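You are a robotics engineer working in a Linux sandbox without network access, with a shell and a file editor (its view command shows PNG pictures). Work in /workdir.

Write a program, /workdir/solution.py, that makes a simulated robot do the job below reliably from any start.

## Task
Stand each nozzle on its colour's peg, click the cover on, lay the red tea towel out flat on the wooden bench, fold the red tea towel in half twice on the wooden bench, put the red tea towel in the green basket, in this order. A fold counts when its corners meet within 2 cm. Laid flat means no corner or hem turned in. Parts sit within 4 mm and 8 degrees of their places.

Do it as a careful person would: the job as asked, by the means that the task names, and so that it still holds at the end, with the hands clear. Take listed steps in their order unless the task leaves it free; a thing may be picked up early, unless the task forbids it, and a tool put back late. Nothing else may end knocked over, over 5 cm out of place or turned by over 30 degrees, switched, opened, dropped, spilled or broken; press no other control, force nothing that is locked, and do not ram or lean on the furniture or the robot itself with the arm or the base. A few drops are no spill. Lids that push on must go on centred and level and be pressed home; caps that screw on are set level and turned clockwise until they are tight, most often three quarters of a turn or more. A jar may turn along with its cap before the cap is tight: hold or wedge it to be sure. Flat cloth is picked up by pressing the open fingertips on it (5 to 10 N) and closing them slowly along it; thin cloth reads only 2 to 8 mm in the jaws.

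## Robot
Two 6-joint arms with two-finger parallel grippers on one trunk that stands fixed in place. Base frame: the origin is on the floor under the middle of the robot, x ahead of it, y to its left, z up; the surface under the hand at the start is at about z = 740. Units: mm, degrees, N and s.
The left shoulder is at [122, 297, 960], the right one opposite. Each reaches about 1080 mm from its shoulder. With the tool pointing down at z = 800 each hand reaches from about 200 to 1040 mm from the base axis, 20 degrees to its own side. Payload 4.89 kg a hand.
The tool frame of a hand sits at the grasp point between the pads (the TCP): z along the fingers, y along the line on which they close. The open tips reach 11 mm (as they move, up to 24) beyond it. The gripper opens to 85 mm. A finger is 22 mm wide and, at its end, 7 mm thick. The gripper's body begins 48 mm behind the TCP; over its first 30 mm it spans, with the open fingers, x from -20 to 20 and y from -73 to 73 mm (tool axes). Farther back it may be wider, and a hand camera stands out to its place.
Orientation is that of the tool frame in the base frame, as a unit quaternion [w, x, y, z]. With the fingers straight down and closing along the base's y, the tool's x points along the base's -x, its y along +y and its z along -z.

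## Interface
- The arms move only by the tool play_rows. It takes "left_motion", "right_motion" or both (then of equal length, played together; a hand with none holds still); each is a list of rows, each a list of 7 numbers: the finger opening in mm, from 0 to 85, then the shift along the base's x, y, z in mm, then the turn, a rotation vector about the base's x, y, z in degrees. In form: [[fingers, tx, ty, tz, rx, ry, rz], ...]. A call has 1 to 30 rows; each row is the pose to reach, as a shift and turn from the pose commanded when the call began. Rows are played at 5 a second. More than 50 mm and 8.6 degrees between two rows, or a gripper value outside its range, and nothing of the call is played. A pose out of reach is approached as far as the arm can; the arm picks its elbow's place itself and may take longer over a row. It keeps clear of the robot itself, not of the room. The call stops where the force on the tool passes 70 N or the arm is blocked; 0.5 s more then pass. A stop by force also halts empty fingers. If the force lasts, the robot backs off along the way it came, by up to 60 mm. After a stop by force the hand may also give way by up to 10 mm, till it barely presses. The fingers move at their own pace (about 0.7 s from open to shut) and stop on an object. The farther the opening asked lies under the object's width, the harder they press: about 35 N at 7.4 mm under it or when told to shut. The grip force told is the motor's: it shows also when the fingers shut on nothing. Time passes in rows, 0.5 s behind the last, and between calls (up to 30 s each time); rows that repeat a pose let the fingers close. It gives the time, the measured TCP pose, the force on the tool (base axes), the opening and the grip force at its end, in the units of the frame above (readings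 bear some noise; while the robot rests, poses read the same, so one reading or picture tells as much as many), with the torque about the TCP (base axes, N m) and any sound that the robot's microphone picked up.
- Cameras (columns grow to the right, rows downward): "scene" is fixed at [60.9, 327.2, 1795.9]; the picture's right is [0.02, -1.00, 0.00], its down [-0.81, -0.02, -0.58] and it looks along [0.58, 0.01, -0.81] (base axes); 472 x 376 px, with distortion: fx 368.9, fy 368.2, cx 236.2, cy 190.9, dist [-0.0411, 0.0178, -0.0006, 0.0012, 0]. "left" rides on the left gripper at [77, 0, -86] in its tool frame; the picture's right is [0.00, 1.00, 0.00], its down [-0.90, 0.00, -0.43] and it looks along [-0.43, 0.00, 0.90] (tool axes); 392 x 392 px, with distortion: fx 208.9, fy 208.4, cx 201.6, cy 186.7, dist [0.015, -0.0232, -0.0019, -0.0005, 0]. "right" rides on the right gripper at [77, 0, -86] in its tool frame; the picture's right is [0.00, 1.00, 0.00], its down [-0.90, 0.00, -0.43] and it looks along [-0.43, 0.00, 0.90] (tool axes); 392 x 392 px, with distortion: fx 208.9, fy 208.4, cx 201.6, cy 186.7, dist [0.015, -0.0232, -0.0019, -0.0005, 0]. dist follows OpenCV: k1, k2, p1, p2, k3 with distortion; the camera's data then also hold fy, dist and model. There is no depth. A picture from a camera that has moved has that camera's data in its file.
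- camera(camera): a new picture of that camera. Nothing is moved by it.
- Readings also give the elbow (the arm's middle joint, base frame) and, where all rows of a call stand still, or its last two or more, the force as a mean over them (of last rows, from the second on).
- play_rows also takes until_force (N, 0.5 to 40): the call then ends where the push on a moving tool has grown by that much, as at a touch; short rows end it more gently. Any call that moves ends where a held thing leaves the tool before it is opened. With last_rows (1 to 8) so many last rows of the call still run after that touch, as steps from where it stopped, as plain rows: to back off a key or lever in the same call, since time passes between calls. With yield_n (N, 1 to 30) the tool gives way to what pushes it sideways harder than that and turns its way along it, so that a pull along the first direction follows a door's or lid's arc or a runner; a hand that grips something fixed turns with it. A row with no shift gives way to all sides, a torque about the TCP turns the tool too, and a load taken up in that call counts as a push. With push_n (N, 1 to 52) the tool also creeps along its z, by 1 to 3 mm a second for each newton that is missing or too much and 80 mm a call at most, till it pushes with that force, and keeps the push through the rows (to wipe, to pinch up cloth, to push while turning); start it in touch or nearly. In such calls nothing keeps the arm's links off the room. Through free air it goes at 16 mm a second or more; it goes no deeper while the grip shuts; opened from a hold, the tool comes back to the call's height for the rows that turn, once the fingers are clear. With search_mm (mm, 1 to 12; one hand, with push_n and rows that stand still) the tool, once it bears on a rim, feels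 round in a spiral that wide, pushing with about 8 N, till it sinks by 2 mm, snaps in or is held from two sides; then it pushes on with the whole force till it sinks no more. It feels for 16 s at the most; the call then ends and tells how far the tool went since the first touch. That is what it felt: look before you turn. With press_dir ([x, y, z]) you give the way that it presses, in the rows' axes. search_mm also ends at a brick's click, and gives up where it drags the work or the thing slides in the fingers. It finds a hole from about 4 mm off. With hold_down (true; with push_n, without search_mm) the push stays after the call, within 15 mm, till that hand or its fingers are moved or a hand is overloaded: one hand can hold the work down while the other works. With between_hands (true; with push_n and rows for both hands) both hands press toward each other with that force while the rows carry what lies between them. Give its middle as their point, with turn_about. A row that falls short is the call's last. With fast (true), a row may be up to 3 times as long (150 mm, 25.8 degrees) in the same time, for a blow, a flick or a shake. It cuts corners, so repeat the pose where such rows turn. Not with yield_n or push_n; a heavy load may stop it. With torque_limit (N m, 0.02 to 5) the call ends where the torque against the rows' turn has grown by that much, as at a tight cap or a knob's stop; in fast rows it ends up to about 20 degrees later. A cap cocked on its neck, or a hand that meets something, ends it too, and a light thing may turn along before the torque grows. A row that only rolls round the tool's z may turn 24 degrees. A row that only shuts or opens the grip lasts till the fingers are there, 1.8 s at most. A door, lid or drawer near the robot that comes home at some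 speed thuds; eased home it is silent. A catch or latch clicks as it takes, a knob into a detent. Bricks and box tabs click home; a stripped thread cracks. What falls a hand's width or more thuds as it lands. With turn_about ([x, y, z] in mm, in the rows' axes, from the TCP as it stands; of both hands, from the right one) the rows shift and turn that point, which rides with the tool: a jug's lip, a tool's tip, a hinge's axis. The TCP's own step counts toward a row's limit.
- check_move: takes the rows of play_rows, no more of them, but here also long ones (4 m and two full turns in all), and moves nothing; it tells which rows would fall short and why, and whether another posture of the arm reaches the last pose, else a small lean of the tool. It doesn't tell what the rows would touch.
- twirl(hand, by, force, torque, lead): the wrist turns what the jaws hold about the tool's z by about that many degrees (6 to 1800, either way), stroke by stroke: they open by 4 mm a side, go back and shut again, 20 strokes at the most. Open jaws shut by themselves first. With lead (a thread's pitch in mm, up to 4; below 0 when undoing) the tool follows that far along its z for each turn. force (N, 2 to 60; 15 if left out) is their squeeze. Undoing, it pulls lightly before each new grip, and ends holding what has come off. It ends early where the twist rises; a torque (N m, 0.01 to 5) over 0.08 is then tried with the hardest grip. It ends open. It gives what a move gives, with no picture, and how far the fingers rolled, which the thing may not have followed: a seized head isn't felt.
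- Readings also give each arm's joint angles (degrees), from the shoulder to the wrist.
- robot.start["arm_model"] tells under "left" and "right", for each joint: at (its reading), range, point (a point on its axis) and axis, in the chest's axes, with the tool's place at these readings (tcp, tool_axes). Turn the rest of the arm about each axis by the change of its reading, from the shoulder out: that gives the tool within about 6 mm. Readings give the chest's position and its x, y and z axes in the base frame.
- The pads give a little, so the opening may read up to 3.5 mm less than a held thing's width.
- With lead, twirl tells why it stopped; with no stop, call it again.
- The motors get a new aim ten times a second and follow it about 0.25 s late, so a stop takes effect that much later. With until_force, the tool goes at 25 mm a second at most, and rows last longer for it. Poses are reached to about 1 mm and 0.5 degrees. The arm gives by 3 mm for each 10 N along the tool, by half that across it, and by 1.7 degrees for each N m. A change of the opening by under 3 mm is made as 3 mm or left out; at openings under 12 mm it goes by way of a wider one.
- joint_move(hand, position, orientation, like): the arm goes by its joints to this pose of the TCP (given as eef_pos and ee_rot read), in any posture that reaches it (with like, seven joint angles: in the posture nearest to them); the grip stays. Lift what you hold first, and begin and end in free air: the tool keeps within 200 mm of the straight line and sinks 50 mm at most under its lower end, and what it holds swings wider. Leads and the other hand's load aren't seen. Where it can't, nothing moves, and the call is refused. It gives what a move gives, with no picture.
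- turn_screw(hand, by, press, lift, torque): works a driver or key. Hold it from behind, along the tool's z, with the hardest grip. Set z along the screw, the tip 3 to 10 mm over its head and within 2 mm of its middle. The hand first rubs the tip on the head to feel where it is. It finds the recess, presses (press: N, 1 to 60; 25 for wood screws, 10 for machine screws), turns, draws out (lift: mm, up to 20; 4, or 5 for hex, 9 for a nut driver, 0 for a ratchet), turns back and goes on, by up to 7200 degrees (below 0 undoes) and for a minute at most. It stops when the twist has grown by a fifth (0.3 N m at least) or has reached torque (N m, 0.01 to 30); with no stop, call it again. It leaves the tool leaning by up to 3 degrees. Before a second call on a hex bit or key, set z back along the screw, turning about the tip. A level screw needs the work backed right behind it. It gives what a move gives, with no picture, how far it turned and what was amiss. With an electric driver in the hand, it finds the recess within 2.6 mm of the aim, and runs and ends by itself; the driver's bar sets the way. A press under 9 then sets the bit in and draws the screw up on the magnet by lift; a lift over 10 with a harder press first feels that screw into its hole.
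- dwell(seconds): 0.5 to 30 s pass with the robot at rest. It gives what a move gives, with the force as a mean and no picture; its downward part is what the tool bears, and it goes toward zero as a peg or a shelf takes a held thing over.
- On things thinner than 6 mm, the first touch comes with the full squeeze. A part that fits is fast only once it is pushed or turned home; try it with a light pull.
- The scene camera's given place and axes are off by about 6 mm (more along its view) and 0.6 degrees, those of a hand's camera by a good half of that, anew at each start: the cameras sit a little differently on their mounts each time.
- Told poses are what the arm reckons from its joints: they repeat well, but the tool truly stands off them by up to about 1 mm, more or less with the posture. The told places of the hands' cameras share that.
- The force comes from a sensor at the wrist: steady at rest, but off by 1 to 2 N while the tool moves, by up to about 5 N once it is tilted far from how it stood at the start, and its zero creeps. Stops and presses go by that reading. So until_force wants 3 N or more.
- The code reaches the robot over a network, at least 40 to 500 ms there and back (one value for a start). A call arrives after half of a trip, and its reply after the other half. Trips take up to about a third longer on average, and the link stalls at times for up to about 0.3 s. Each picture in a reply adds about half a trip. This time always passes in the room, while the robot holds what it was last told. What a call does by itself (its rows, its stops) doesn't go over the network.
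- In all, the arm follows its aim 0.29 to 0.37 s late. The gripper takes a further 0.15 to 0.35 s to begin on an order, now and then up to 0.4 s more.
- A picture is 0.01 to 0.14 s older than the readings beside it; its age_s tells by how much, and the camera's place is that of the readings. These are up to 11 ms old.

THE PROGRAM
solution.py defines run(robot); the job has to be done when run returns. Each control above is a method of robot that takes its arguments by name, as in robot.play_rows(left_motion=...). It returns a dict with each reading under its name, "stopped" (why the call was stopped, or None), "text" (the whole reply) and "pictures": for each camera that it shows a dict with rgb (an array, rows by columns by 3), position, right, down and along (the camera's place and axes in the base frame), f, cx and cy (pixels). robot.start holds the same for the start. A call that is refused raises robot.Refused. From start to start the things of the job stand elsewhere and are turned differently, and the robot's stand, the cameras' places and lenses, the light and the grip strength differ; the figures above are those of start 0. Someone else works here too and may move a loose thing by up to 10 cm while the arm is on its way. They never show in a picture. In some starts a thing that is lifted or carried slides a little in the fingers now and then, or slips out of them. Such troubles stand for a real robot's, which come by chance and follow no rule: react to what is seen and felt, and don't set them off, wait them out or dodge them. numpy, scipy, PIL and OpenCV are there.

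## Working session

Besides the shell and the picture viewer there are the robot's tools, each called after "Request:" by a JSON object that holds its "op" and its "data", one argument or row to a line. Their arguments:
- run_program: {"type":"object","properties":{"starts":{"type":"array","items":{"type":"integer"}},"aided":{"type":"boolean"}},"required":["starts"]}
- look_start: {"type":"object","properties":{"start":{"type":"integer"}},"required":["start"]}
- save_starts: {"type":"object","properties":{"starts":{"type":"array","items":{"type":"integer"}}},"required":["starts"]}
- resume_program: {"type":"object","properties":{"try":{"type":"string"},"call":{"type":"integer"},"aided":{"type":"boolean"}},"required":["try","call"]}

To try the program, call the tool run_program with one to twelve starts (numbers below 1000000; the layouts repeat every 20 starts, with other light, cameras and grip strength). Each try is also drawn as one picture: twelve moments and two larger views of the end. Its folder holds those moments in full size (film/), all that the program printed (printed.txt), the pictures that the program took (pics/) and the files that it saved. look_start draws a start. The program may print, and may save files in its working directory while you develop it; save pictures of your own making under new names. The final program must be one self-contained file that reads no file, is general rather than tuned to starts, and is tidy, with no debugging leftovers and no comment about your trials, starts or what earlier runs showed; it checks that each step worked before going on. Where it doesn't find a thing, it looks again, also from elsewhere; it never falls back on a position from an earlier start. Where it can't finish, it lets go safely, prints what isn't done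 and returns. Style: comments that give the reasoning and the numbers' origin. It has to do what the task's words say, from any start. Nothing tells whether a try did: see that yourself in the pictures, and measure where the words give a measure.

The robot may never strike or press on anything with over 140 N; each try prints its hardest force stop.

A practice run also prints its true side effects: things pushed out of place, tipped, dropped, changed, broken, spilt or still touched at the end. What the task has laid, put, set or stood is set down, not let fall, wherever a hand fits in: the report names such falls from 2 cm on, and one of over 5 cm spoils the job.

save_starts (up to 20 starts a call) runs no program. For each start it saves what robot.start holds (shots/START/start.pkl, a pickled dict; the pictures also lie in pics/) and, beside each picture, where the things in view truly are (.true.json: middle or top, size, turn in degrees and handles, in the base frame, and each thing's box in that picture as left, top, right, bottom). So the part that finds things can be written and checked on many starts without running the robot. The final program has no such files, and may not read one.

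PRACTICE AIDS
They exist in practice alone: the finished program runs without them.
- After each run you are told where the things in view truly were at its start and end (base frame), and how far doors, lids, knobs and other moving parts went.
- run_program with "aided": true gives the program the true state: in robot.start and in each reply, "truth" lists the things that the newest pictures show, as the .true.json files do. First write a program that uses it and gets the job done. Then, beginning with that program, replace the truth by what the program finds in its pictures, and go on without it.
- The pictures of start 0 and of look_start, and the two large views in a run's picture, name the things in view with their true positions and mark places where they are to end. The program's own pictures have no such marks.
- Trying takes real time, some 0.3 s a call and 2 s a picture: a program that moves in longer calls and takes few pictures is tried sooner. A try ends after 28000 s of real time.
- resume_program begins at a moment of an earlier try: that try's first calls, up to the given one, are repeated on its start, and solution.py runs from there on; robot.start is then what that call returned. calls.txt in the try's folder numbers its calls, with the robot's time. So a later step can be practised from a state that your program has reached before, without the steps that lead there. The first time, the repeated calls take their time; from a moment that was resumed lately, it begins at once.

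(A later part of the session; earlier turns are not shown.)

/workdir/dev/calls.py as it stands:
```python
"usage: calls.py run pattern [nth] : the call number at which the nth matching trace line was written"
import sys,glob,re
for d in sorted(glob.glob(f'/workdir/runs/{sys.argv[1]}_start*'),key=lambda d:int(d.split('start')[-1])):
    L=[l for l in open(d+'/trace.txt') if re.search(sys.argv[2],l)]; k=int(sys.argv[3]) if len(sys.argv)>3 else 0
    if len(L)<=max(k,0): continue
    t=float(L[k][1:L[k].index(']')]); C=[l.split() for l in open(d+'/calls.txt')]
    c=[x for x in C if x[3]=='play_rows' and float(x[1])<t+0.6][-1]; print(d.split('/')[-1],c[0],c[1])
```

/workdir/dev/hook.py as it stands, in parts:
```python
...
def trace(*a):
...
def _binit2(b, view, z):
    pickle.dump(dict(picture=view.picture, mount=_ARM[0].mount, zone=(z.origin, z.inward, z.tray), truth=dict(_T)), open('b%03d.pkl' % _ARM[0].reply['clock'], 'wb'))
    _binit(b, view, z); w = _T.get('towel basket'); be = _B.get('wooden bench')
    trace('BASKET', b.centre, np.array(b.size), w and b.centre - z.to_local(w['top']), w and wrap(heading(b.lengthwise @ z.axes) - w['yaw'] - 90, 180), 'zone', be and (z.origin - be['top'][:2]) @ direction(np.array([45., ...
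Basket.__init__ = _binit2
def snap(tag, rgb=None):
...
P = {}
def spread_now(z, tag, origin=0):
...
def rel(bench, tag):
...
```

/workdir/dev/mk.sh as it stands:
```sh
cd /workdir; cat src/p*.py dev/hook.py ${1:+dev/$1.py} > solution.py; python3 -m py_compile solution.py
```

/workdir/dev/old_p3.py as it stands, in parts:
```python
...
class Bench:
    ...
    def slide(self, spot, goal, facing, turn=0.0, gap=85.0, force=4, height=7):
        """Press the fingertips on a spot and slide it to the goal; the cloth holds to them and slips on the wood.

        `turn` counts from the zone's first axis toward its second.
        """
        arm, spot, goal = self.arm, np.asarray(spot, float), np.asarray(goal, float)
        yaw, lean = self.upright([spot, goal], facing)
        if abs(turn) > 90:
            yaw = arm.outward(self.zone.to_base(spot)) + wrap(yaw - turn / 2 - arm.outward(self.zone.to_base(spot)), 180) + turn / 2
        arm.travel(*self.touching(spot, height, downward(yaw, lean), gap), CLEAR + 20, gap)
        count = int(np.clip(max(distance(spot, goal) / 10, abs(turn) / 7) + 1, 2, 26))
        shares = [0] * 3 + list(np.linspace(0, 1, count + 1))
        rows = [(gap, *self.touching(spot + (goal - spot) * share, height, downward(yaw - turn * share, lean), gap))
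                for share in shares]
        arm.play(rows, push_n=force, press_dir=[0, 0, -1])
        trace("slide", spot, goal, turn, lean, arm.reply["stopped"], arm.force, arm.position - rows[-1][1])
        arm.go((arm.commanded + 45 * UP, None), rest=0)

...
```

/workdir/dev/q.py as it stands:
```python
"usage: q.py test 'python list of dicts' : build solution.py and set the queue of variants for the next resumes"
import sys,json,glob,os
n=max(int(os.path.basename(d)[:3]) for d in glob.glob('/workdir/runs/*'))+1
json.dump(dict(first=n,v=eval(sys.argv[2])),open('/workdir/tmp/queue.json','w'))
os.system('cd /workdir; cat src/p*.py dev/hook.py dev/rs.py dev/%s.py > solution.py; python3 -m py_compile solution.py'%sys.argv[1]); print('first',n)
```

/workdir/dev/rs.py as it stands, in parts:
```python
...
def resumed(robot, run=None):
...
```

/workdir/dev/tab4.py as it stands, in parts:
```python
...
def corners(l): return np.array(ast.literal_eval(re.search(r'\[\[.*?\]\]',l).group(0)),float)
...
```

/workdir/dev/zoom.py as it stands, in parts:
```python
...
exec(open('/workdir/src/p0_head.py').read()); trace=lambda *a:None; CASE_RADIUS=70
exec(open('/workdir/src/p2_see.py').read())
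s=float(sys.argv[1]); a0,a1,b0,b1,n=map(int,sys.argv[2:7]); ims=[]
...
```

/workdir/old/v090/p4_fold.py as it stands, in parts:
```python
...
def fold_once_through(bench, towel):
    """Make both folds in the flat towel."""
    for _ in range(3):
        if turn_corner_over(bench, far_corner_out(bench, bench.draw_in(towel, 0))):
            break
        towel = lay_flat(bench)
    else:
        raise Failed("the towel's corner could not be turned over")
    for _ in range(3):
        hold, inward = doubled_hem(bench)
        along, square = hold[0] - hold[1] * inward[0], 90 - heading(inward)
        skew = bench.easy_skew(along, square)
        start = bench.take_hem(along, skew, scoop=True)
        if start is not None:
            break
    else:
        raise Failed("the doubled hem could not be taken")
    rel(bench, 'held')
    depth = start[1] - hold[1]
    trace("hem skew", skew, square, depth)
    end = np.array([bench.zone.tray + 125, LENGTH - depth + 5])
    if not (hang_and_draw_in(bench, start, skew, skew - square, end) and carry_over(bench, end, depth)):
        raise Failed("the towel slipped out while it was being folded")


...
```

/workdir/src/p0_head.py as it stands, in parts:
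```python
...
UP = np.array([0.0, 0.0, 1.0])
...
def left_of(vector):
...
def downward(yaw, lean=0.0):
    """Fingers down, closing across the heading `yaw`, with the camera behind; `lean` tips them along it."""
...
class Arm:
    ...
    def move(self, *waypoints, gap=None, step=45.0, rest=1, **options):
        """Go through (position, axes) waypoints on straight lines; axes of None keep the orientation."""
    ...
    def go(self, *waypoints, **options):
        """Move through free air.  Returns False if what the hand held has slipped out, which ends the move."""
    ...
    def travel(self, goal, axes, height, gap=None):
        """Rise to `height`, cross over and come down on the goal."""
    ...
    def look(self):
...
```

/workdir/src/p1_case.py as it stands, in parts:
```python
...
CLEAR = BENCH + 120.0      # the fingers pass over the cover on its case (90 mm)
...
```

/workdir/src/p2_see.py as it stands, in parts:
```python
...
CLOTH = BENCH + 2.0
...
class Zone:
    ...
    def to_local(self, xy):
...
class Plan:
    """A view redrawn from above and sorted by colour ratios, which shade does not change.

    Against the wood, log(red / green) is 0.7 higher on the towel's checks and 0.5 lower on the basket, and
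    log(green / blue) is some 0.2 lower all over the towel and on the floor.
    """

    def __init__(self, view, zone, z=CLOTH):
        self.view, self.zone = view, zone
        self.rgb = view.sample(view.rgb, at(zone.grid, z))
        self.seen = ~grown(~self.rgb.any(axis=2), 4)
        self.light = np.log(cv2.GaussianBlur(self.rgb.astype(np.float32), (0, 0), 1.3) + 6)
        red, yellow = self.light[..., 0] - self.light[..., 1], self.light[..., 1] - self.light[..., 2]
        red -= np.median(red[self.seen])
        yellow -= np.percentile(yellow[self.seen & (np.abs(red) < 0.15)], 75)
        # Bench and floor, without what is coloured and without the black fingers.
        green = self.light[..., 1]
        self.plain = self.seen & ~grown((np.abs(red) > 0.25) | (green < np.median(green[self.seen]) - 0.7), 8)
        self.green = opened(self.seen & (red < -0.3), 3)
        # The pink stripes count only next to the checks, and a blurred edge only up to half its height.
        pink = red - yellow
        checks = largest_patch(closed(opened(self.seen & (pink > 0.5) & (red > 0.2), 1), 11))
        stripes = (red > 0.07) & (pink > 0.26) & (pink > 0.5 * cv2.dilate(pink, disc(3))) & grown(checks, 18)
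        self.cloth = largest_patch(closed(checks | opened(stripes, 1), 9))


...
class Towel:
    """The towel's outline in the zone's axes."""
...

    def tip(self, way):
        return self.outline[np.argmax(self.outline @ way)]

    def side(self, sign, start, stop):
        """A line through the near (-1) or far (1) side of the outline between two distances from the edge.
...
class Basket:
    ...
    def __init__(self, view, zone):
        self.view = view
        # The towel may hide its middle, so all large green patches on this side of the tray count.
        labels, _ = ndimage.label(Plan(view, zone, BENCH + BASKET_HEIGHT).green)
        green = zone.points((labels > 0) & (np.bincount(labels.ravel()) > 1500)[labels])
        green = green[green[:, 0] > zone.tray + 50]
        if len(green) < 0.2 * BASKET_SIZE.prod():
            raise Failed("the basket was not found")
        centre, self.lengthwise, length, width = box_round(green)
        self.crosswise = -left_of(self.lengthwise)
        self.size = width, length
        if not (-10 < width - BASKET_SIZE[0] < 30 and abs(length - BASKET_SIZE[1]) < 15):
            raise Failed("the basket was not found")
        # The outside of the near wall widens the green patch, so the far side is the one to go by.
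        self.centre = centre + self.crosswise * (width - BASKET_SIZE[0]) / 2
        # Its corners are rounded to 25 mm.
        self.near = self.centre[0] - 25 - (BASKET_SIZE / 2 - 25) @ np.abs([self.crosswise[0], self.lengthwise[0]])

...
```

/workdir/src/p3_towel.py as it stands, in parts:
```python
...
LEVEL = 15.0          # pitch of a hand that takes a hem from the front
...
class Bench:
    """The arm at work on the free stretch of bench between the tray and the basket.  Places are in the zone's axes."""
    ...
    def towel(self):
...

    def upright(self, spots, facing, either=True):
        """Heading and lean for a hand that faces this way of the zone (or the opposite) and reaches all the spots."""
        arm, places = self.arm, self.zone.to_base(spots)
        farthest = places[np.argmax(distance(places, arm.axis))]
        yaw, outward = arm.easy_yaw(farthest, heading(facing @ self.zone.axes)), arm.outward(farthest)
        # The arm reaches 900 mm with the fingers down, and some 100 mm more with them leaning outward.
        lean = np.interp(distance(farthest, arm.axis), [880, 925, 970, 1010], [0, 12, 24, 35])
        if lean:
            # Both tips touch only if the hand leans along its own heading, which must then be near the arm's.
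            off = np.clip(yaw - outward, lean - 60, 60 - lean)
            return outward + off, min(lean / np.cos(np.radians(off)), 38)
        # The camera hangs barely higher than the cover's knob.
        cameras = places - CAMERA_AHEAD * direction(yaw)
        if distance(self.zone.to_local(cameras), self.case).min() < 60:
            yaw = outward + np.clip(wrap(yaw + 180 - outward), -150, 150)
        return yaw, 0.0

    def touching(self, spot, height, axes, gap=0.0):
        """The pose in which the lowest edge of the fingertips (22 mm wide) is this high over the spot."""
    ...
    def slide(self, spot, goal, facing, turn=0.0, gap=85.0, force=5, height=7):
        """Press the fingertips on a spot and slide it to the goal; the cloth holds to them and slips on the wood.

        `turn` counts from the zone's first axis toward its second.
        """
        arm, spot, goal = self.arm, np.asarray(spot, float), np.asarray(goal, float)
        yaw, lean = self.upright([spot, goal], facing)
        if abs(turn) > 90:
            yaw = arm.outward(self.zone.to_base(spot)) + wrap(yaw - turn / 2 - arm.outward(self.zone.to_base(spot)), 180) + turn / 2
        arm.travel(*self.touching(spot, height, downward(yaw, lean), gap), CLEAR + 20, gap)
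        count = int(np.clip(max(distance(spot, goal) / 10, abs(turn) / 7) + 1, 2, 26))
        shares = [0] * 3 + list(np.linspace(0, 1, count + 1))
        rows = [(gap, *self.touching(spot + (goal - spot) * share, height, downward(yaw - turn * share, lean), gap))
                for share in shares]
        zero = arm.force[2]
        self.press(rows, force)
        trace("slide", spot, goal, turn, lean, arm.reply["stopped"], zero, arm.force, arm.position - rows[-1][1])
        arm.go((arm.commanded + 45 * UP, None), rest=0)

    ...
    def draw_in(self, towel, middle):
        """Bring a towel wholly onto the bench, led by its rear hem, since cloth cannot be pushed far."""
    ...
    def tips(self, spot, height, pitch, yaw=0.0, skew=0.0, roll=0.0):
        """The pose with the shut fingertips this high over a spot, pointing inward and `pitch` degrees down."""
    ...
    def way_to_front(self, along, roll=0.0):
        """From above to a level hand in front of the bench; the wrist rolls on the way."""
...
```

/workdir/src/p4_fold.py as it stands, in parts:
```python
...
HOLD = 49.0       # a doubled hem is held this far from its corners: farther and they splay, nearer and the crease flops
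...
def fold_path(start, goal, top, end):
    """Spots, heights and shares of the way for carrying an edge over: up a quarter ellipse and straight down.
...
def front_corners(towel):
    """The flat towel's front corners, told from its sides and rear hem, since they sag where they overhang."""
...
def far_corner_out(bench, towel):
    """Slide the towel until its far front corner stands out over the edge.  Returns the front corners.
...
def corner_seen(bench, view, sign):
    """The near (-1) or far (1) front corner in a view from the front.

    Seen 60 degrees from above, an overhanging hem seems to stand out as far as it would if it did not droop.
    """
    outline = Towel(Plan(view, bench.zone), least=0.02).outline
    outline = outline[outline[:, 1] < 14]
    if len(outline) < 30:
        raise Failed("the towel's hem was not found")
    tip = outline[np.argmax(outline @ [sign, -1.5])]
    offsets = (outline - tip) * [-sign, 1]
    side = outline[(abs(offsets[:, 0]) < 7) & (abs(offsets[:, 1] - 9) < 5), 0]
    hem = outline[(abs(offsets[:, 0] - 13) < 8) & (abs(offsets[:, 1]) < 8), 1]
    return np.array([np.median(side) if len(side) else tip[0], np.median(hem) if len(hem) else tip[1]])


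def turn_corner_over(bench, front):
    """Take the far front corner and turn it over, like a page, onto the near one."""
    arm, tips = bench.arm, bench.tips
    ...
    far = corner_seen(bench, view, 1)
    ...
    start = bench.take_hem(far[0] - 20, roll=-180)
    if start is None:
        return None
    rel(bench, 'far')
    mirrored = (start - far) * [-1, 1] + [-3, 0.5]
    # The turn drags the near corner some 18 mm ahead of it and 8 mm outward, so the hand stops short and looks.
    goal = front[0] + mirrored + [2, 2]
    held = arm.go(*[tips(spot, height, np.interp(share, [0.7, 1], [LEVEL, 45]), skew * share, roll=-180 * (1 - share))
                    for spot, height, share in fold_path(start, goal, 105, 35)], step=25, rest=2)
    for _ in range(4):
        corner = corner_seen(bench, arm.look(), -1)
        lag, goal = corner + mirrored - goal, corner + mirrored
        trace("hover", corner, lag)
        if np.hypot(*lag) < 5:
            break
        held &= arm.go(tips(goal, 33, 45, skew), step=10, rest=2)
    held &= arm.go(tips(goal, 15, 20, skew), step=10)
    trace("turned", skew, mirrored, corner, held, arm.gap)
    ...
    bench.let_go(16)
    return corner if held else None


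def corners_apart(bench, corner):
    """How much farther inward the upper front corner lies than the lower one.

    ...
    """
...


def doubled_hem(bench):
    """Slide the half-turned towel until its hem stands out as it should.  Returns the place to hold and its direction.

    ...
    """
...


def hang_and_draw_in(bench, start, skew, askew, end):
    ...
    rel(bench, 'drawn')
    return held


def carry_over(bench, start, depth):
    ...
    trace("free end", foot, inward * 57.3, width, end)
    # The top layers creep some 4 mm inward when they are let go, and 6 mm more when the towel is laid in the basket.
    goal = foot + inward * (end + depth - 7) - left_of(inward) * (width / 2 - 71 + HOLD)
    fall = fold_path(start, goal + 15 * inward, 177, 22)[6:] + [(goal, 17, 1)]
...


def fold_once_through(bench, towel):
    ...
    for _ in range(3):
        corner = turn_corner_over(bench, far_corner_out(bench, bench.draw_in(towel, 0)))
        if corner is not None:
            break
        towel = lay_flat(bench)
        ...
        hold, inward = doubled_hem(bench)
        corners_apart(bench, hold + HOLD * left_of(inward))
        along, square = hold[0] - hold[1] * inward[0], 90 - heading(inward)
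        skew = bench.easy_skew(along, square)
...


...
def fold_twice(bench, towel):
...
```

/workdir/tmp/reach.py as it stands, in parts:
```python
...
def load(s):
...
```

View /workdir/tmp/a.png

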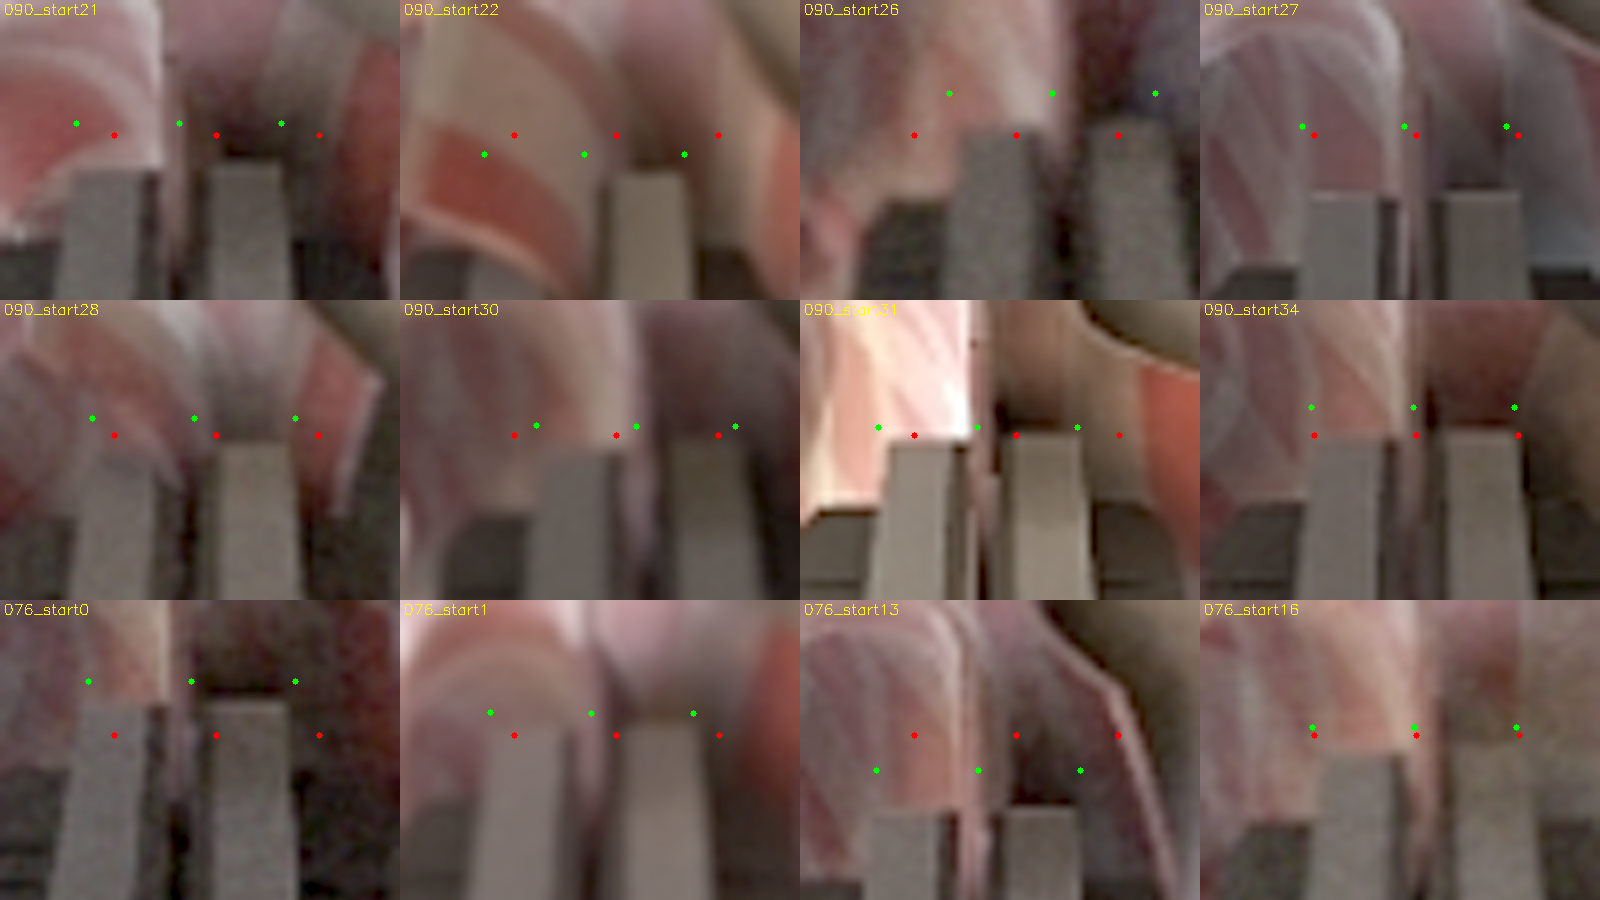

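```bash
cd /workdir; ls runs/092_start33/pics | grep -c png; ls runs/092_start33/pics | tail -2; python3 - <<'E'
p='/workdir/src/p4_fold.py'; s=open(p).read()
a=s.index('def corners_apart'); b=s.index('def doubled_hem')
s=s[:a]+s[b:]
s=s.replace('''        corners_apart(bench, hold + HOLD * left_of(inward))
''','')
s=s.replace("return corner if held else None","return held").replace('''    if start is None:
        return None
    rel(bench, 'far')''','''    if start is None:
        return False
    rel(bench, 'far')''').replace('''        corner = turn_corner_over(bench, far_corner_out(bench, bench.draw_in(towel, 0)))
        if corner is not None:
''','''        if turn_corner_over(bench, far_corner_out(bench, bench.draw_in(towel, 0))):
''')
s=s.replace("end + depth - 7","end + depth - 12").replace("creep some 4 mm inward when they are let go, and 6 mm more","creep some 7 mm inward when they are let go, and 5 mm more")
open(p,'w').write(s)
E
cat > dev/g13.py <<'E'
def front_snap(bench, a, tag):
    bench.arm.go(*bench.way_to_front(a), bench.tips((a, -40), 5, LEVEL), gap=70); snap(tag); spread_now(bench.zone, tag)
    bench.arm.go(*bench.way_to_front(a)[::-1])
@guarded
def run(robot):
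    bench, v = resumed(robot); arm = bench.arm
    pack = bench.towel(); c = pack.corners[0]
    front_snap(bench, c[0] + 60, 'before')
    axes = downward(bench.zone.along)
    spot = np.array([c[0] + 14, 6.0])
    arm.travel(*bench.touching(spot, 25, axes), CLEAR, 0)
    arm.move(bench.touching(spot, -3, axes), step=3, until_force=10); robot.dwell(seconds=2)
    arm.go((arm.commanded + 60 * UP, None)); front_snap(bench, c[0] + 60, 'pressed')
    spot = np.array([c[0] + 14, -13.0])
    arm.travel(*bench.touching(spot, 25, axes), CLEAR, 0)
    arm.move(bench.touching(spot, -22, axes), step=5, until_force=10); robot.dwell(seconds=2); snap('bent'); spread_now(bench.zone, 'bent')
    arm.go((arm.commanded + 90 * UP, None)); front_snap(bench, c[0] + 60, 'bent after')
E
python3 dev/q.py g13 "[dict(run='092')]"
```

```text
65
299_left.json
299_left.png
first 93
```

Request:
{"op": "resume_program", "data": {
  "try": "092_start32",
  "call": 257,
  "aided": true
}}

```text
start 32: the program ran to its end; ended at 494 s after 20 calls; force stops 0; side effects: none; picture: runs/093_start32/film.png
truly, at the start (base frame, mm): red piping nozzle middle [477.0, 197.0, 766.0], turned -135.0 degrees; orange piping nozzle middle [368.0, 222.0, 766.0], turned -135.0 degrees; yellow piping nozzle middle [544.0, 130.0, 766.0], turned -135.0 degrees; green piping nozzle middle [410.0, 264.0, 766.0], turned -135.0 degrees; blue piping nozzle middle [502.0, 88.0, 766.0], turned -135.0 degrees; purple piping nozzle middle [435.0, 155.0, 766.0], turned -135.0 degrees; case cover middle [504.0, 334.0, 784.0], turned -135.0 degrees; red tea towel middle [741.0, 460.0, 759.0], its own corners [[838.0, 461.0, 741.0], [822.0, 387.0, 741.0], [622.0, 502.0, 741.0], [749.0,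 606.0, 741.0]], 26% lying open; wooden bench top [890.0, 327.0, 740.0], turned -135.0 degrees; towel basket top [997.0, 671.0, 744.0], turned -123.0 degrees; nozzle leaflet middle [838.0, -126.0, 873.0], turned -134.0 degrees; nozzle case middle [614.0, 224.0, 765.0], turned -135.0 degrees; nozzle tray middle [511.0, 231.0, 746.0], turned -135.0 degrees
truly, at the end (base frame, mm): red piping nozzle middle [595.0, 194.0, 782.0], turned 107.0 degrees; orange piping nozzle middle [633.0, 185.0, 782.0], turned -117.0 degrees; yellow piping nozzle middle [660.0, 212.0, 782.0], turned -97.0 degrees; green piping nozzle middle [649.0, 249.0, 782.0], turned 167.0 degrees; blue piping nozzle middle [611.0, 260.0, 782.0], turned -97.0 degrees; purple piping nozzle middle [584.0, 231.0, 782.0], turned -130.0 degrees; case cover middle [621.0, 222.0, 793.0], turned -103.0 degrees; red tea towel middle [678.0, 567.0, 743.0], its own corners [[565.0, 597.0, 721.0], [566.0, 601.0, 724.0], [563.0, 600.0, 727.0], [560.0, 600.0, 739.0]], 26% lying open; wooden bench top [890.0, 327.0, 740.0], turned -135.0 degrees; towel basket top [997.0, 671.0, 744.0], turned -123.0 degrees
```

```bash
cd /workdir; grep SPREAD runs/093*/trace.txt | cut -c1-150; python3 dev/snaps.py 60 340 20 290 1.45 4 093/32/1 093/32/2 093/32/3 093/32/4
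```

```text
[458] SPREAD before 4 18 [[-37, -21, -6], [-35, -21, -4], [-38, -20, 1], [-37, -18, 12]] 0.26 20
[474] SPREAD pressed 4 20 [[-38, -20, -7], [-35, -21, -4], [-39, -21, 1], [-37, -18, 13]] 0.26 20
[482] SPREAD bent 14 21 [[-38, -6, -17], [-35, -14, -15], [-38, -18, -10], [-37, -20, -2]] 0.25 23
[490] SPREAD bent after 6 19 [[-35, -25, -19], [-31, -28, -16], [-34, -29, -13], [-36, -31, -1]] 0.26 20
(392, 1624, 3)
```

View /workdir/tmp/a.png

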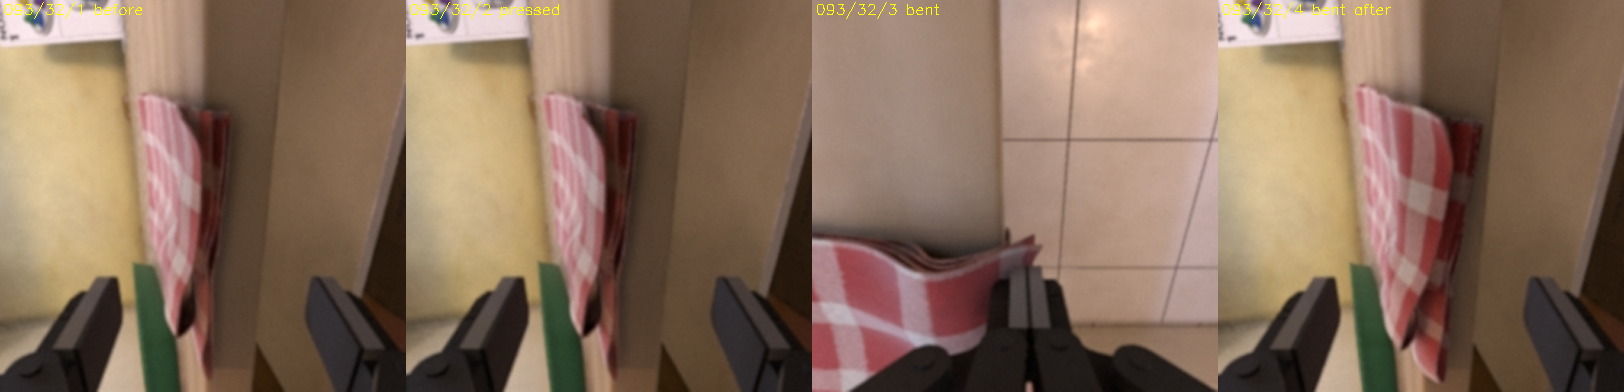

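```bash
cd /workdir; python3 - <<'E'
p='/workdir/src/p4_fold.py'; s=open(p).read()
s=s.replace('''        held &= arm.go(tips(goal, 33, 45, skew), step=10, rest=2)
''','''        if P.get('hop'):
            held &= arm.go(tips(goal + P.get('over', [0, 0]), P['hop'], 45, skew), step=10, rest=0)
        held &= arm.go(tips(goal, 33, 45, skew), step=10, rest=2)
''').replace('''    for _ in range(4):
        corner = corner_seen(bench, arm.look(), -1)''','''    for _ in range(P.get('n', 3)):
        corner = corner_seen(bench, arm.look(), -1)''').replace("fold_path(start, goal, 105, 35)], step=25, rest=2)","fold_path(start, goal + P.get('o0', [0, 0]), P.get('top', 105), P.get('end', 35))], tips(goal, 35, 45, skew), step=25, rest=2)")
open(p,'w').write(s)
E
cat > dev/g8.py <<'E'
far_corner_out = lambda bench, towel: front_corners(towel)
Bench.draw_in = lambda self, towel, middle: towel
@guarded
def run(robot):
    bench, v = resumed(robot); P.update(v, peek=1)
    fold_twice(bench, bench.towel())
E
python3 dev/calls.py 092 "\] front" -1 | tr '\n' ';'; for d in runs/092*; do echo -n "${d#runs/092_start}: "; grep -h "hover" $d/trace.txt | sed 's/.*\] \[/[/' | tr '\n' ' '; echo; done; python3 dev/q.py g8 "[dict(run='092',hop=70),dict(run='092',end=75),dict(run='092',end=35,o0=[-10,-8]),dict(run='092',n=2)]"
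```

```text
092_start24 177 323.0;092_start29 175 320.1;092_start32 183 326.3;092_start33 180 365.1;092_start35 185 345.3;092_start36 185 370.3;092_start37 200 428.4;092_start38 195 395.1;092_start39 203 419.3;092_start40 255 528.1;092_start41 190 412.1;092_start42 195 409.1;24: [-16.3  -4.9] [-6. -2.] [-4. -1.] 
29: [-24.8  -5.9] [-13.  -3.] [-10.  -1.] 
32: [-9.3 -3.8] [-2. -2.] 
33: [-9.5 -1.4] [ 0.  -0.5] 
35: [-16.9  -5.6] [-1.  0.] 
36: [-12.8  -3.6] [-0.5 -1. ] 
37: [-19.3  -3.2] [-3. -1.] 
38: [-12.5  -1.8] [0.5 0. ] 
39: [-12.7  -1.5] [0. 0.] 
40: [-10.5  -2.5] [ 0.5 -1. ] 
41: [-15.8  -0.6] [0.5 0. ] 
42: [-13.9  -2.9] [-1.  1.] 
first 94
```

Request:
{"op": "resume_program", "data": {
  "try": "092_start29",
  "call": 175,
  "aided": true
}}

```text
start 29: the program ran to its end; ended at 354 s after 19 calls; force stops 0; side effects: tips towel is still touched; picture: runs/094_start29/film.png
truly, at the start (base frame, mm): red piping nozzle middle [477.0, 197.0, 766.0], turned -135.0 degrees; orange piping nozzle middle [368.0, 222.0, 766.0], turned -135.0 degrees; yellow piping nozzle middle [544.0, 130.0, 766.0], turned -135.0 degrees; green piping nozzle middle [410.0, 264.0, 766.0], turned -135.0 degrees; blue piping nozzle middle [502.0, 88.0, 766.0], turned -135.0 degrees; purple piping nozzle middle [435.0, 155.0, 766.0], turned -135.0 degrees; case cover middle [504.0, 334.0, 784.0], turned -135.0 degrees; red tea towel middle [741.0, 460.0, 759.0], its own corners [[838.0, 461.0, 741.0], [822.0, 387.0, 741.0], [622.0, 502.0, 741.0], [749.0, 606.0, 741.0]], 26% lying open; wooden bench top [890.0, 327.0, 740.0], turned -135.0 degrees; towel basket top [987.0, 697.0, 744.0], turned -111.0 degrees; nozzle tray middle [511.0, 231.0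, 746.0], turned -135.0 degrees; nozzle case middle [614.0, 224.0, 765.0], turned -135.0 degrees; nozzle leaflet middle [840.0, -81.0, 873.0], turned -138.0 degrees
truly, at the end (base frame, mm): red piping nozzle middle [590.0, 199.0, 782.0], turned 106.0 degrees; orange piping nozzle middle [627.0, 187.0, 782.0], turned -145.0 degrees; yellow piping nozzle middle [656.0, 213.0, 782.0], turned -98.0 degrees; green piping nozzle middle [647.0, 251.0, 782.0], turned 149.0 degrees; blue piping nozzle middle [609.0, 263.0, 782.0], turned -98.0 degrees; purple piping nozzle middle [581.0, 235.0, 782.0], turned -40.0 degrees; case cover middle [618.0, 225.0, 793.0], turned -103.0 degrees; red tea towel middle [671.0, 434.0, 746.0], its own corners [[870.0, 507.0, 742.0], [808.0, 236.0, 741.0], [451.0, 468.0, 733.0], [460.0, 465.0, 783.0]], 59% lying open; wooden bench top [890.0, 327.0, 740.0], turned -135.0 degrees; towel basket top [987.0, 697.0, 744.0], turned -111.0 degrees; nozzle tray middle [512.0, 231.0, 746.0], turned -135.0 degrees; nozzle case middle [618.0, 225.0, 765.0], turned -136.0 degrees
```

Request:
{"op": "resume_program", "data": {
  "try": "092_start29",
  "call": 175,
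  "aided": true
}}

```text
start 29: the program ran to its end; ended at 350 s after 17 calls; force stops 0; side effects: tips towel is still touched; picture: runs/095_start29/film.png
truly, at the start (base frame, mm): red piping nozzle middle [477.0, 197.0, 766.0], turned -135.0 degrees; orange piping nozzle middle [368.0, 222.0, 766.0], turned -135.0 degrees; yellow piping nozzle middle [544.0, 130.0, 766.0], turned -135.0 degrees; green piping nozzle middle [410.0, 264.0, 766.0], turned -135.0 degrees; blue piping nozzle middle [502.0, 88.0, 766.0], turned -135.0 degrees; purple piping nozzle middle [435.0, 155.0, 766.0], turned -135.0 degrees; case cover middle [504.0, 334.0, 784.0], turned -135.0 degrees; red tea towel middle [741.0, 460.0, 759.0], its own corners [[838.0, 461.0, 741.0], [822.0, 387.0, 741.0], [622.0, 502.0, 741.0], [749.0, 606.0, 741.0]], 26% lying open; wooden bench top [890.0, 327.0, 740.0], turned -135.0 degrees; towel basket top [987.0, 697.0, 744.0], turned -111.0 degrees; nozzle tray middle [511.0, 231.0, 746.0], turned -135.0 degrees; nozzle case middle [614.0, 224.0, 765.0], turned -135.0 degrees; nozzle leaflet middle [840.0, -81.0, 873.0], turned -138.0 degrees
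truly, at the end (base frame, mm): red piping nozzle middle [590.0, 199.0, 782.0], turned 106.0 degrees; orange piping nozzle middle [627.0, 187.0, 782.0], turned -145.0 degrees; yellow piping nozzle middle [656.0, 213.0, 782.0], turned -98.0 degrees; green piping nozzle middle [647.0, 251.0, 782.0], turned 149.0 degrees; blue piping nozzle middle [609.0, 263.0, 782.0], turned -98.0 degrees; purple piping nozzle middle [581.0, 235.0, 782.0], turned -40.0 degrees; case cover middle [618.0, 225.0, 793.0], turned -103.0 degrees; red tea towel middle [676.0, 435.0, 746.0], its own corners [[878.0, 514.0, 742.0], [817.0, 237.0, 741.0], [453.0, 465.0, 738.0], [460.0, 464.0, 783.0]], 61% lying open; wooden bench top [890.0, 327.0, 740.0], turned -135.0 degrees; towel basket top [987.0, 697.0, 744.0], turned -111.0 degrees; nozzle tray middle [512.0, 231.0, 746.0], turned -135.0 degrees; nozzle case middle [618.0, 225.0, 765.0], turned -136.0 degrees
```

Request:
{"op": "resume_program", "data": {
  "try": "092_start29",
  "call": 175,
  "aided": true
}}

```text
start 29: the program ran to its end; ended at 350 s after 17 calls; force stops 0; side effects: tips towel is still touched; picture: runs/096_start29/film.png
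truly, at the start (base frame, mm): red piping nozzle middle [477.0, 197.0, 766.0], turned -135.0 degrees; orange piping nozzle middle [368.0, 222.0, 766.0], turned -135.0 degrees; yellow piping nozzle middle [544.0, 130.0, 766.0], turned -135.0 degrees; green piping nozzle middle [410.0, 264.0, 766.0], turned -135.0 degrees; blue piping nozzle middle [502.0, 88.0, 766.0], turned -135.0 degrees; purple piping nozzle middle [435.0, 155.0, 766.0], turned -135.0 degrees; case cover middle [504.0, 334.0, 784.0], turned -135.0 degrees; red tea towel middle [741.0, 460.0, 759.0], its own corners [[838.0, 461.0, 741.0], [822.0, 387.0, 741.0], [622.0, 502.0, 741.0], [749.0, 606.0, 741.0]], 26% lying open; wooden bench top [890.0, 327.0, 740.0], turned -135.0 degrees; towel basket top [987.0, 697.0, 744.0], turned -111.0 degrees; nozzle tray middle [511.0, 231.0, 746.0], turned -135.0 degrees; nozzle case middle [614.0, 224.0, 765.0], turned -135.0 degrees; nozzle leaflet middle [840.0, -81.0, 873.0], turned -138.0 degrees
truly, at the end (base frame, mm): red piping nozzle middle [590.0, 199.0, 782.0], turned 106.0 degrees; orange piping nozzle middle [627.0, 187.0, 782.0], turned -145.0 degrees; yellow piping nozzle middle [656.0, 213.0, 782.0], turned -98.0 degrees; green piping nozzle middle [647.0, 251.0, 782.0], turned 149.0 degrees; blue piping nozzle middle [609.0, 263.0, 782.0], turned -98.0 degrees; purple piping nozzle middle [581.0, 235.0, 782.0], turned -40.0 degrees; case cover middle [618.0, 225.0, 793.0], turned -103.0 degrees; red tea towel middle [674.0, 433.0, 747.0], its own corners [[866.0, 516.0, 742.0], [820.0, 238.0, 741.0], [454.0, 466.0, 739.0], [458.0, 465.0, 786.0]], 59% lying open; wooden bench top [890.0, 327.0, 740.0], turned -135.0 degrees; towel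 basket top [987.0, 697.0, 744.0], turned -111.0 degrees; nozzle tray middle [512.0, 231.0, 746.0], turned -135.0 degrees; nozzle case middle [618.0, 225.0, 765.0], turned -136.0 degrees
```

Request:
{"op": "resume_program", "data": {
  "try": "092_start29",
  "call": 175,
  "aided": true
}}

```text
start 29: the program ran to its end; ended at 418 s after 47 calls; force stops 0; side effects: none; picture: runs/097_start29/film.png
truly, at the start (base frame, mm): red piping nozzle middle [477.0, 197.0, 766.0], turned -135.0 degrees; orange piping nozzle middle [368.0, 222.0, 766.0], turned -135.0 degrees; yellow piping nozzle middle [544.0, 130.0, 766.0], turned -135.0 degrees; green piping nozzle middle [410.0, 264.0, 766.0], turned -135.0 degrees; blue piping nozzle middle [502.0, 88.0, 766.0], turned -135.0 degrees; purple piping nozzle middle [435.0, 155.0, 766.0], turned -135.0 degrees; case cover middle [504.0, 334.0, 784.0], turned -135.0 degrees; red tea towel middle [741.0, 460.0, 759.0], its own corners [[838.0, 461.0, 741.0], [822.0, 387.0, 741.0], [622.0, 502.0, 741.0], [749.0, 606.0, 741.0]], 26% lying open; wooden bench top [890.0, 327.0, 740.0], turned -135.0 degrees; towel basket top [987.0, 697.0, 744.0], turned -111.0 degrees; nozzle tray middle [511.0, 231.0, 746.0], turned -135.0 degrees; nozzle case middle [614.0, 224.0, 765.0], turned -135.0 degrees; nozzle leaflet middle [840.0, -81.0, 873.0], turned -138.0 degrees
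truly, at the end (base frame, mm): red piping nozzle middle [590.0, 199.0, 782.0], turned 106.0 degrees; orange piping nozzle middle [627.0, 187.0, 782.0], turned -145.0 degrees; yellow piping nozzle middle [656.0, 213.0, 782.0], turned -98.0 degrees; green piping nozzle middle [647.0, 251.0, 782.0], turned 149.0 degrees; blue piping nozzle middle [609.0, 263.0, 782.0], turned -98.0 degrees; purple piping nozzle middle [581.0, 235.0, 782.0], turned -40.0 degrees; case cover middle [618.0, 225.0, 793.0], turned -103.0 degrees; red tea towel middle [632.0, 490.0, 745.0], its own corners [[513.0, 510.0, 741.0], [511.0, 504.0, 742.0], [502.0, 506.0, 745.0], [510.0, 501.0, 749.0]], 26% lying open; wooden bench top [890.0, 327.0, 740.0], turned -135.0 degrees; towel basket top [987.0, 697.0, 744.0], turned -111.0 degrees; nozzle case middle [618.0, 225.0, 765.0], turned -136.0 degrees
```

```bash
cd /workdir; python3 dev/tab3.py 094 095 096 097; for d in runs/09[4-7]*; do grep -hE "hover|FAILED|CRASH" $d/trace.txt | cut -d' ' -f3- | tr '\n' ' '; echo; done
```

```text
094/29 far(23,-15)
095/29 far(24,-17)
096/29 far(24,-16)
097/29 far(23,-17) mir(16) c2(-11,-3) err(15,-2) d(6,4,22) >(4,5,19) h-29 >(5,7,15) h-21 grip(-5)(3,11,10)2.30 e(-5,4) w140 p(222,152) 12/12
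[-176.  -10.] [-27.   -5.9] [-189.  -14.] [-13.  -4.] l) |     ~~~~~~~~~~~~~~~~~^^^^^^^^^^^^^^ |   File "solution.py", line 1345, in fold_once_through |     if turn_corner_over(bench, far_corner_out(bench, bench.draw_in(towel, 0))): |        ~~~~~~~~~~~~~~~~^^^^^^^^^^^^^^^^^^^^^^^^^^^^^^^^^^^^^^^^^^^^^^^^^^^^^^^ |   File "solution.py", line 1263, in turn_corner_over |     corner = corner_seen(bench, arm.look(), -1) |   File "solution.py", line 1236, in corner_seen |     raise Failed("the towel's hem was not found") | <run_path>.Failed: the towel's hem was not found |  
[-181.  -12.] [-32.   -7.9] [-190.  -13.] [-9. -1.] l) |     ~~~~~~~~~~~~~~~~~^^^^^^^^^^^^^^ |   File "solution.py", line 1345, in fold_once_through |     if turn_corner_over(bench, far_corner_out(bench, bench.draw_in(towel, 0))): |        ~~~~~~~~~~~~~~~~^^^^^^^^^^^^^^^^^^^^^^^^^^^^^^^^^^^^^^^^^^^^^^^^^^^^^^^ |   File "solution.py", line 1263, in turn_corner_over |     corner = corner_seen(bench, arm.look(), -1) |   File "solution.py", line 1236, in corner_seen |     raise Failed("the towel's hem was not found") | <run_path>.Failed: the towel's hem was not found |  
[-186.  -13.] [-37.   -8.9] [-191.  -12.] [-5.  1.] l) |     ~~~~~~~~~~~~~~~~~^^^^^^^^^^^^^^ |   File "solution.py", line 1345, in fold_once_through |     if turn_corner_over(bench, far_corner_out(bench, bench.draw_in(towel, 0))): |        ~~~~~~~~~~~~~~~~^^^^^^^^^^^^^^^^^^^^^^^^^^^^^^^^^^^^^^^^^^^^^^^^^^^^^^^ |   File "solution.py", line 1263, in turn_corner_over |     corner = corner_seen(bench, arm.look(), -1) |   File "solution.py", line 1236, in corner_seen |     raise Failed("the towel's hem was not found") | <run_path>.Failed: the towel's hem was not found |  
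[-175.  -10.] [-26.   -5.9] [-187.  -13.] [-12.  -3.] 
```

```bash
cd /workdir; ls runs/094_start29/*.jpg; python3 - <<'E'
import cv2,pickle,numpy as np,glob
fs=sorted(glob.glob('/workdir/runs/094_start29/v*.jpg'))[-2:]
ims=[]
for f in fs:
    ims.append(cv2.imread(f)[:392,:400]); ims.append(pickle.load(open(f[:-3]+'pkl','rb'))['picture']['rgb'][:,:,::-1])
cv2.imwrite('/workdir/tmp/a.png',np.hstack(ims))
E
```

```text
runs/094_start29/v00.jpg
runs/094_start29/v01.jpg
runs/094_start29/v02.jpg
runs/094_start29/v03.jpg
runs/094_start29/v04.jpg
```

View /workdir/tmp/a.png

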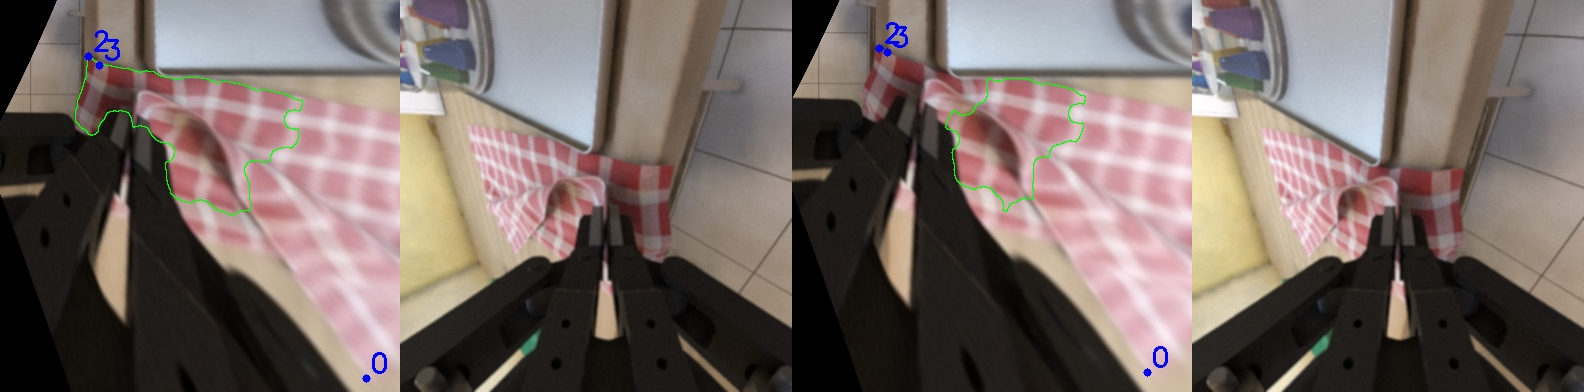

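```bash
cd /workdir; python3 - <<'E'
p='/workdir/src/p4_fold.py'; s=open(p).read()
a=s.index("    # The turn drags the near corner"); b=s.index("    held &= arm.go(tips(goal, 15, 20, skew), step=10)")
s=s[:a]+'''    # The turn drags the near corner some 18 mm ahead of it and 8 mm outward, so the hand stops short and looks.
    goal = front[0] + mirrored + [2, 2]
    held = arm.go(*[tips(spot, height, np.interp(share, [0.7, 1], [LEVEL, 45]), skew * share, roll=-180 * (1 - share))
                    for spot, height, share in fold_path(start, goal, 105, 35)], step=25, rest=2)
    # It looks twice and no more, since a towel that slides along with the hand cannot be caught up with.
    corner = corner_seen(bench, arm.look(), -1)
    trace("hover", corner, corner + mirrored - goal)
    held &= arm.go(tips(corner + mirrored, 33, 45, skew), step=10, rest=2)
    corner = corner_seen(bench, arm.look(), -1)
    goal = corner + mirrored
'''+s[b:]
s=s.replace("outline = Towel(Plan(view, bench.zone), least=0.02).outline","outline = Towel(Plan(view, bench.zone, depth=50), least=0.01).outline")
open(p,'w').write(s)
p='/workdir/src/p2_see.py'; s=open(p).read()
s=s.replace('''    log(green / blue) is some 0.2 lower all over the towel and on the floor.
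    """

    def __init__(self, view, zone, z=CLOTH):''','''    log(green / blue) is some 0.2 lower all over the towel and on the floor.  Cloth is sought up to `depth` from the edge.
    """

    def __init__(self, view, zone, z=CLOTH, depth=np.inf):''')
s=s.replace('''        pink = red - yellow
''','''        pink = (red - yellow) * (zone.to_local(zone.grid)[..., 1] < depth)
''')
open(p,'w').write(s)
E
cd dev; python3 hv.py 094/29/4 094/29/3 092/41/$(ls ../runs/092_start41/v*.jpg | wc -l | awk '{print $1-9}') 2>&1 | cut -c1-120; cd ..; grep -hE "cover|push|TRUE" runs/092_start24/trace.txt runs/090_start31/trace.txt | cut -c1-120
```

```text
094/29/4 true [-201.6  -12.7] -7.0 proj [-205.6  -16.5] est [-199.5  -18. ] cam [-253.6  -62.9] 111.1896375621094 mount 
094/29/3 true [-193.1  -11.3] -4.0 proj [-195.6  -13.8] est [-189.  -14.] cam [-240.7  -58.6] 110.81182800702345 mount [
092/41/18 true [-167.5   -8. ] 1.0 proj [-167.3   -7.6] est [-164.  -11.] cam [-90.3 215.9] 453.56423356228197 mount [-1
[161] cover [481.4 312.3] 1.31
[162] cover [482.4 314.3] 1.37
[178] through cover [ 0.5  0.4 99.   7.1  0.3  0.5]
[184] cover touch [0.3 0.6 0.2] 25.90
[184] TRUE [0.7 0.4] [0.7 0.4]
[186] push 20 [ 1.3  0.2 -0.3] [-2.9  0.3 18.4] None
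[188] push 36 [ 1.8  0.1 -5.3] [-4.7 -0.4 31.2] snap
[189] cover [610.7 369.3] 1.53
[207] through cover [0.3 0.4 9.9 7.2 0.7 0.5]
[214] cover touch [-0.2  0.1  5.9] 25.70
[226] cover [613.7 369.3] 1.44
[242] through cover [0.5 0.3 8.7 5.  0.9 0.2]
[248] cover touch [-0.1 -0.2  0.3] 25.70
[250] push 20 [ 0.3 -0.4 -0.6] [-4.1 -0.1 19. ] None
[252] push 36 [ 0.9 -0.2 -6.8] [-5.1  1.1 30.7] snap
```

```bash
cd /workdir; cat > dev/final.py <<'E'
"build the final solution.py: src without the practice-only statements; report unused names"
import ast,glob,re,sys
src=''.join(open(f).read() for f in sorted(glob.glob('/workdir/src/p*.py')))
DBG={'trace','rel','snap','spread_now','scene_shot','true_now'}
lines=src.split('\n'); drop=set(); tree=ast.parse(src); keep=set()
for n in ast.walk(tree):
    if isinstance(n,ast.Expr) and isinstance(n.value,ast.Call) and getattr(n.value.func,'id','') in DBG: drop|=set(range(n.lineno-1,n.end_lineno))
    elif isinstance(n,ast.stmt): keep.add(n.lineno-1)
assert not drop&keep,[lines[i] for i in drop&keep]
out='\n'.join(l for i,l in enumerate(lines) if i not in drop); tree=ast.parse(out)
assert not re.search(r'\bP\b[.\[]|truth|true_',out)
names=[n for n in ast.walk(tree)]; loads={n.id for n in names if isinstance(n,ast.Name) and isinstance(n.ctx,ast.Load)}|{n.attr for n in names if isinstance(n,ast.Attribute) and isinstance(n.ctx,ast.Load)}
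for n in names:
    if isinstance(n,(ast.FunctionDef,ast.ClassDef)) and n.name not in loads|{'run','__init__'}: print('unused def',n.name)
    if isinstance(n,ast.Attribute) and isinstance(n.ctx,ast.Store) and n.attr not in loads: print('unused attr',n.attr)
    if isinstance(n,ast.Name) and isinstance(n.ctx,ast.Store) and n.id not in loads|{'_'}: print('unused name',n.id)
    if isinstance(n,ast.FunctionDef):
        l={m.id for m in ast.walk(n) if isinstance(m,ast.Name) and isinstance(m.ctx,ast.Load)}
        for m in ast.walk(n):
            k=m.id if isinstance(m,ast.Name) and isinstance(m.ctx,ast.Store) else m.arg if isinstance(m,ast.arg) else None
            if k and k not in l|{'_','self'}: print('unused local',n.name,k)
print('long lines',[i+1 for i,l in enumerate(out.split('\n')) if len(l)>130], len(out.split('\n')),'lines')
open(sys.argv[1] if len(sys.argv)>1 else '/workdir/solution.py','w').write(out)
E
sed -i 's/    trace("cover touch", arm.position - seat, arm.gap); true_now.*/    trace("cover touch", arm.position - seat, arm.gap)/' src/p1_case.py
python3 - <<'E'
p='/workdir/src/p3_towel.py'; s=open(p).read()
s=s.replace("        zero = arm.force[2]\n","").replace('arm.reply["stopped"], zero, arm.force','arm.reply["stopped"], arm.force')
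open(p,'w').write(s)
p='/workdir/src/p2_see.py'; s=open(p).read()
s=s.replace("        self.size = width, length\n","").replace('''    def tip(self, way):
        return self.outline[np.argmax(self.outline @ way)]

''','')
open(p,'w').write(s)
p='/workdir/dev/hook.py'; s=open(p).read()
s=s.replace(" np.array(b.size),","")
open(p,'w').write(s)
E
python3 dev/final.py
```

```text
unused local upright either
long lines [353, 981] 1497 lines
```

```bash
cd /workdir; sed -i 's/def upright(self, spots, facing, either=True)/def upright(self, spots, facing)/' src/p3_towel.py; python3 dev/final.py tmp/final.py; sh dev/mk.sh t5
```

```text
long lines [353, 981] 1497 lines
```

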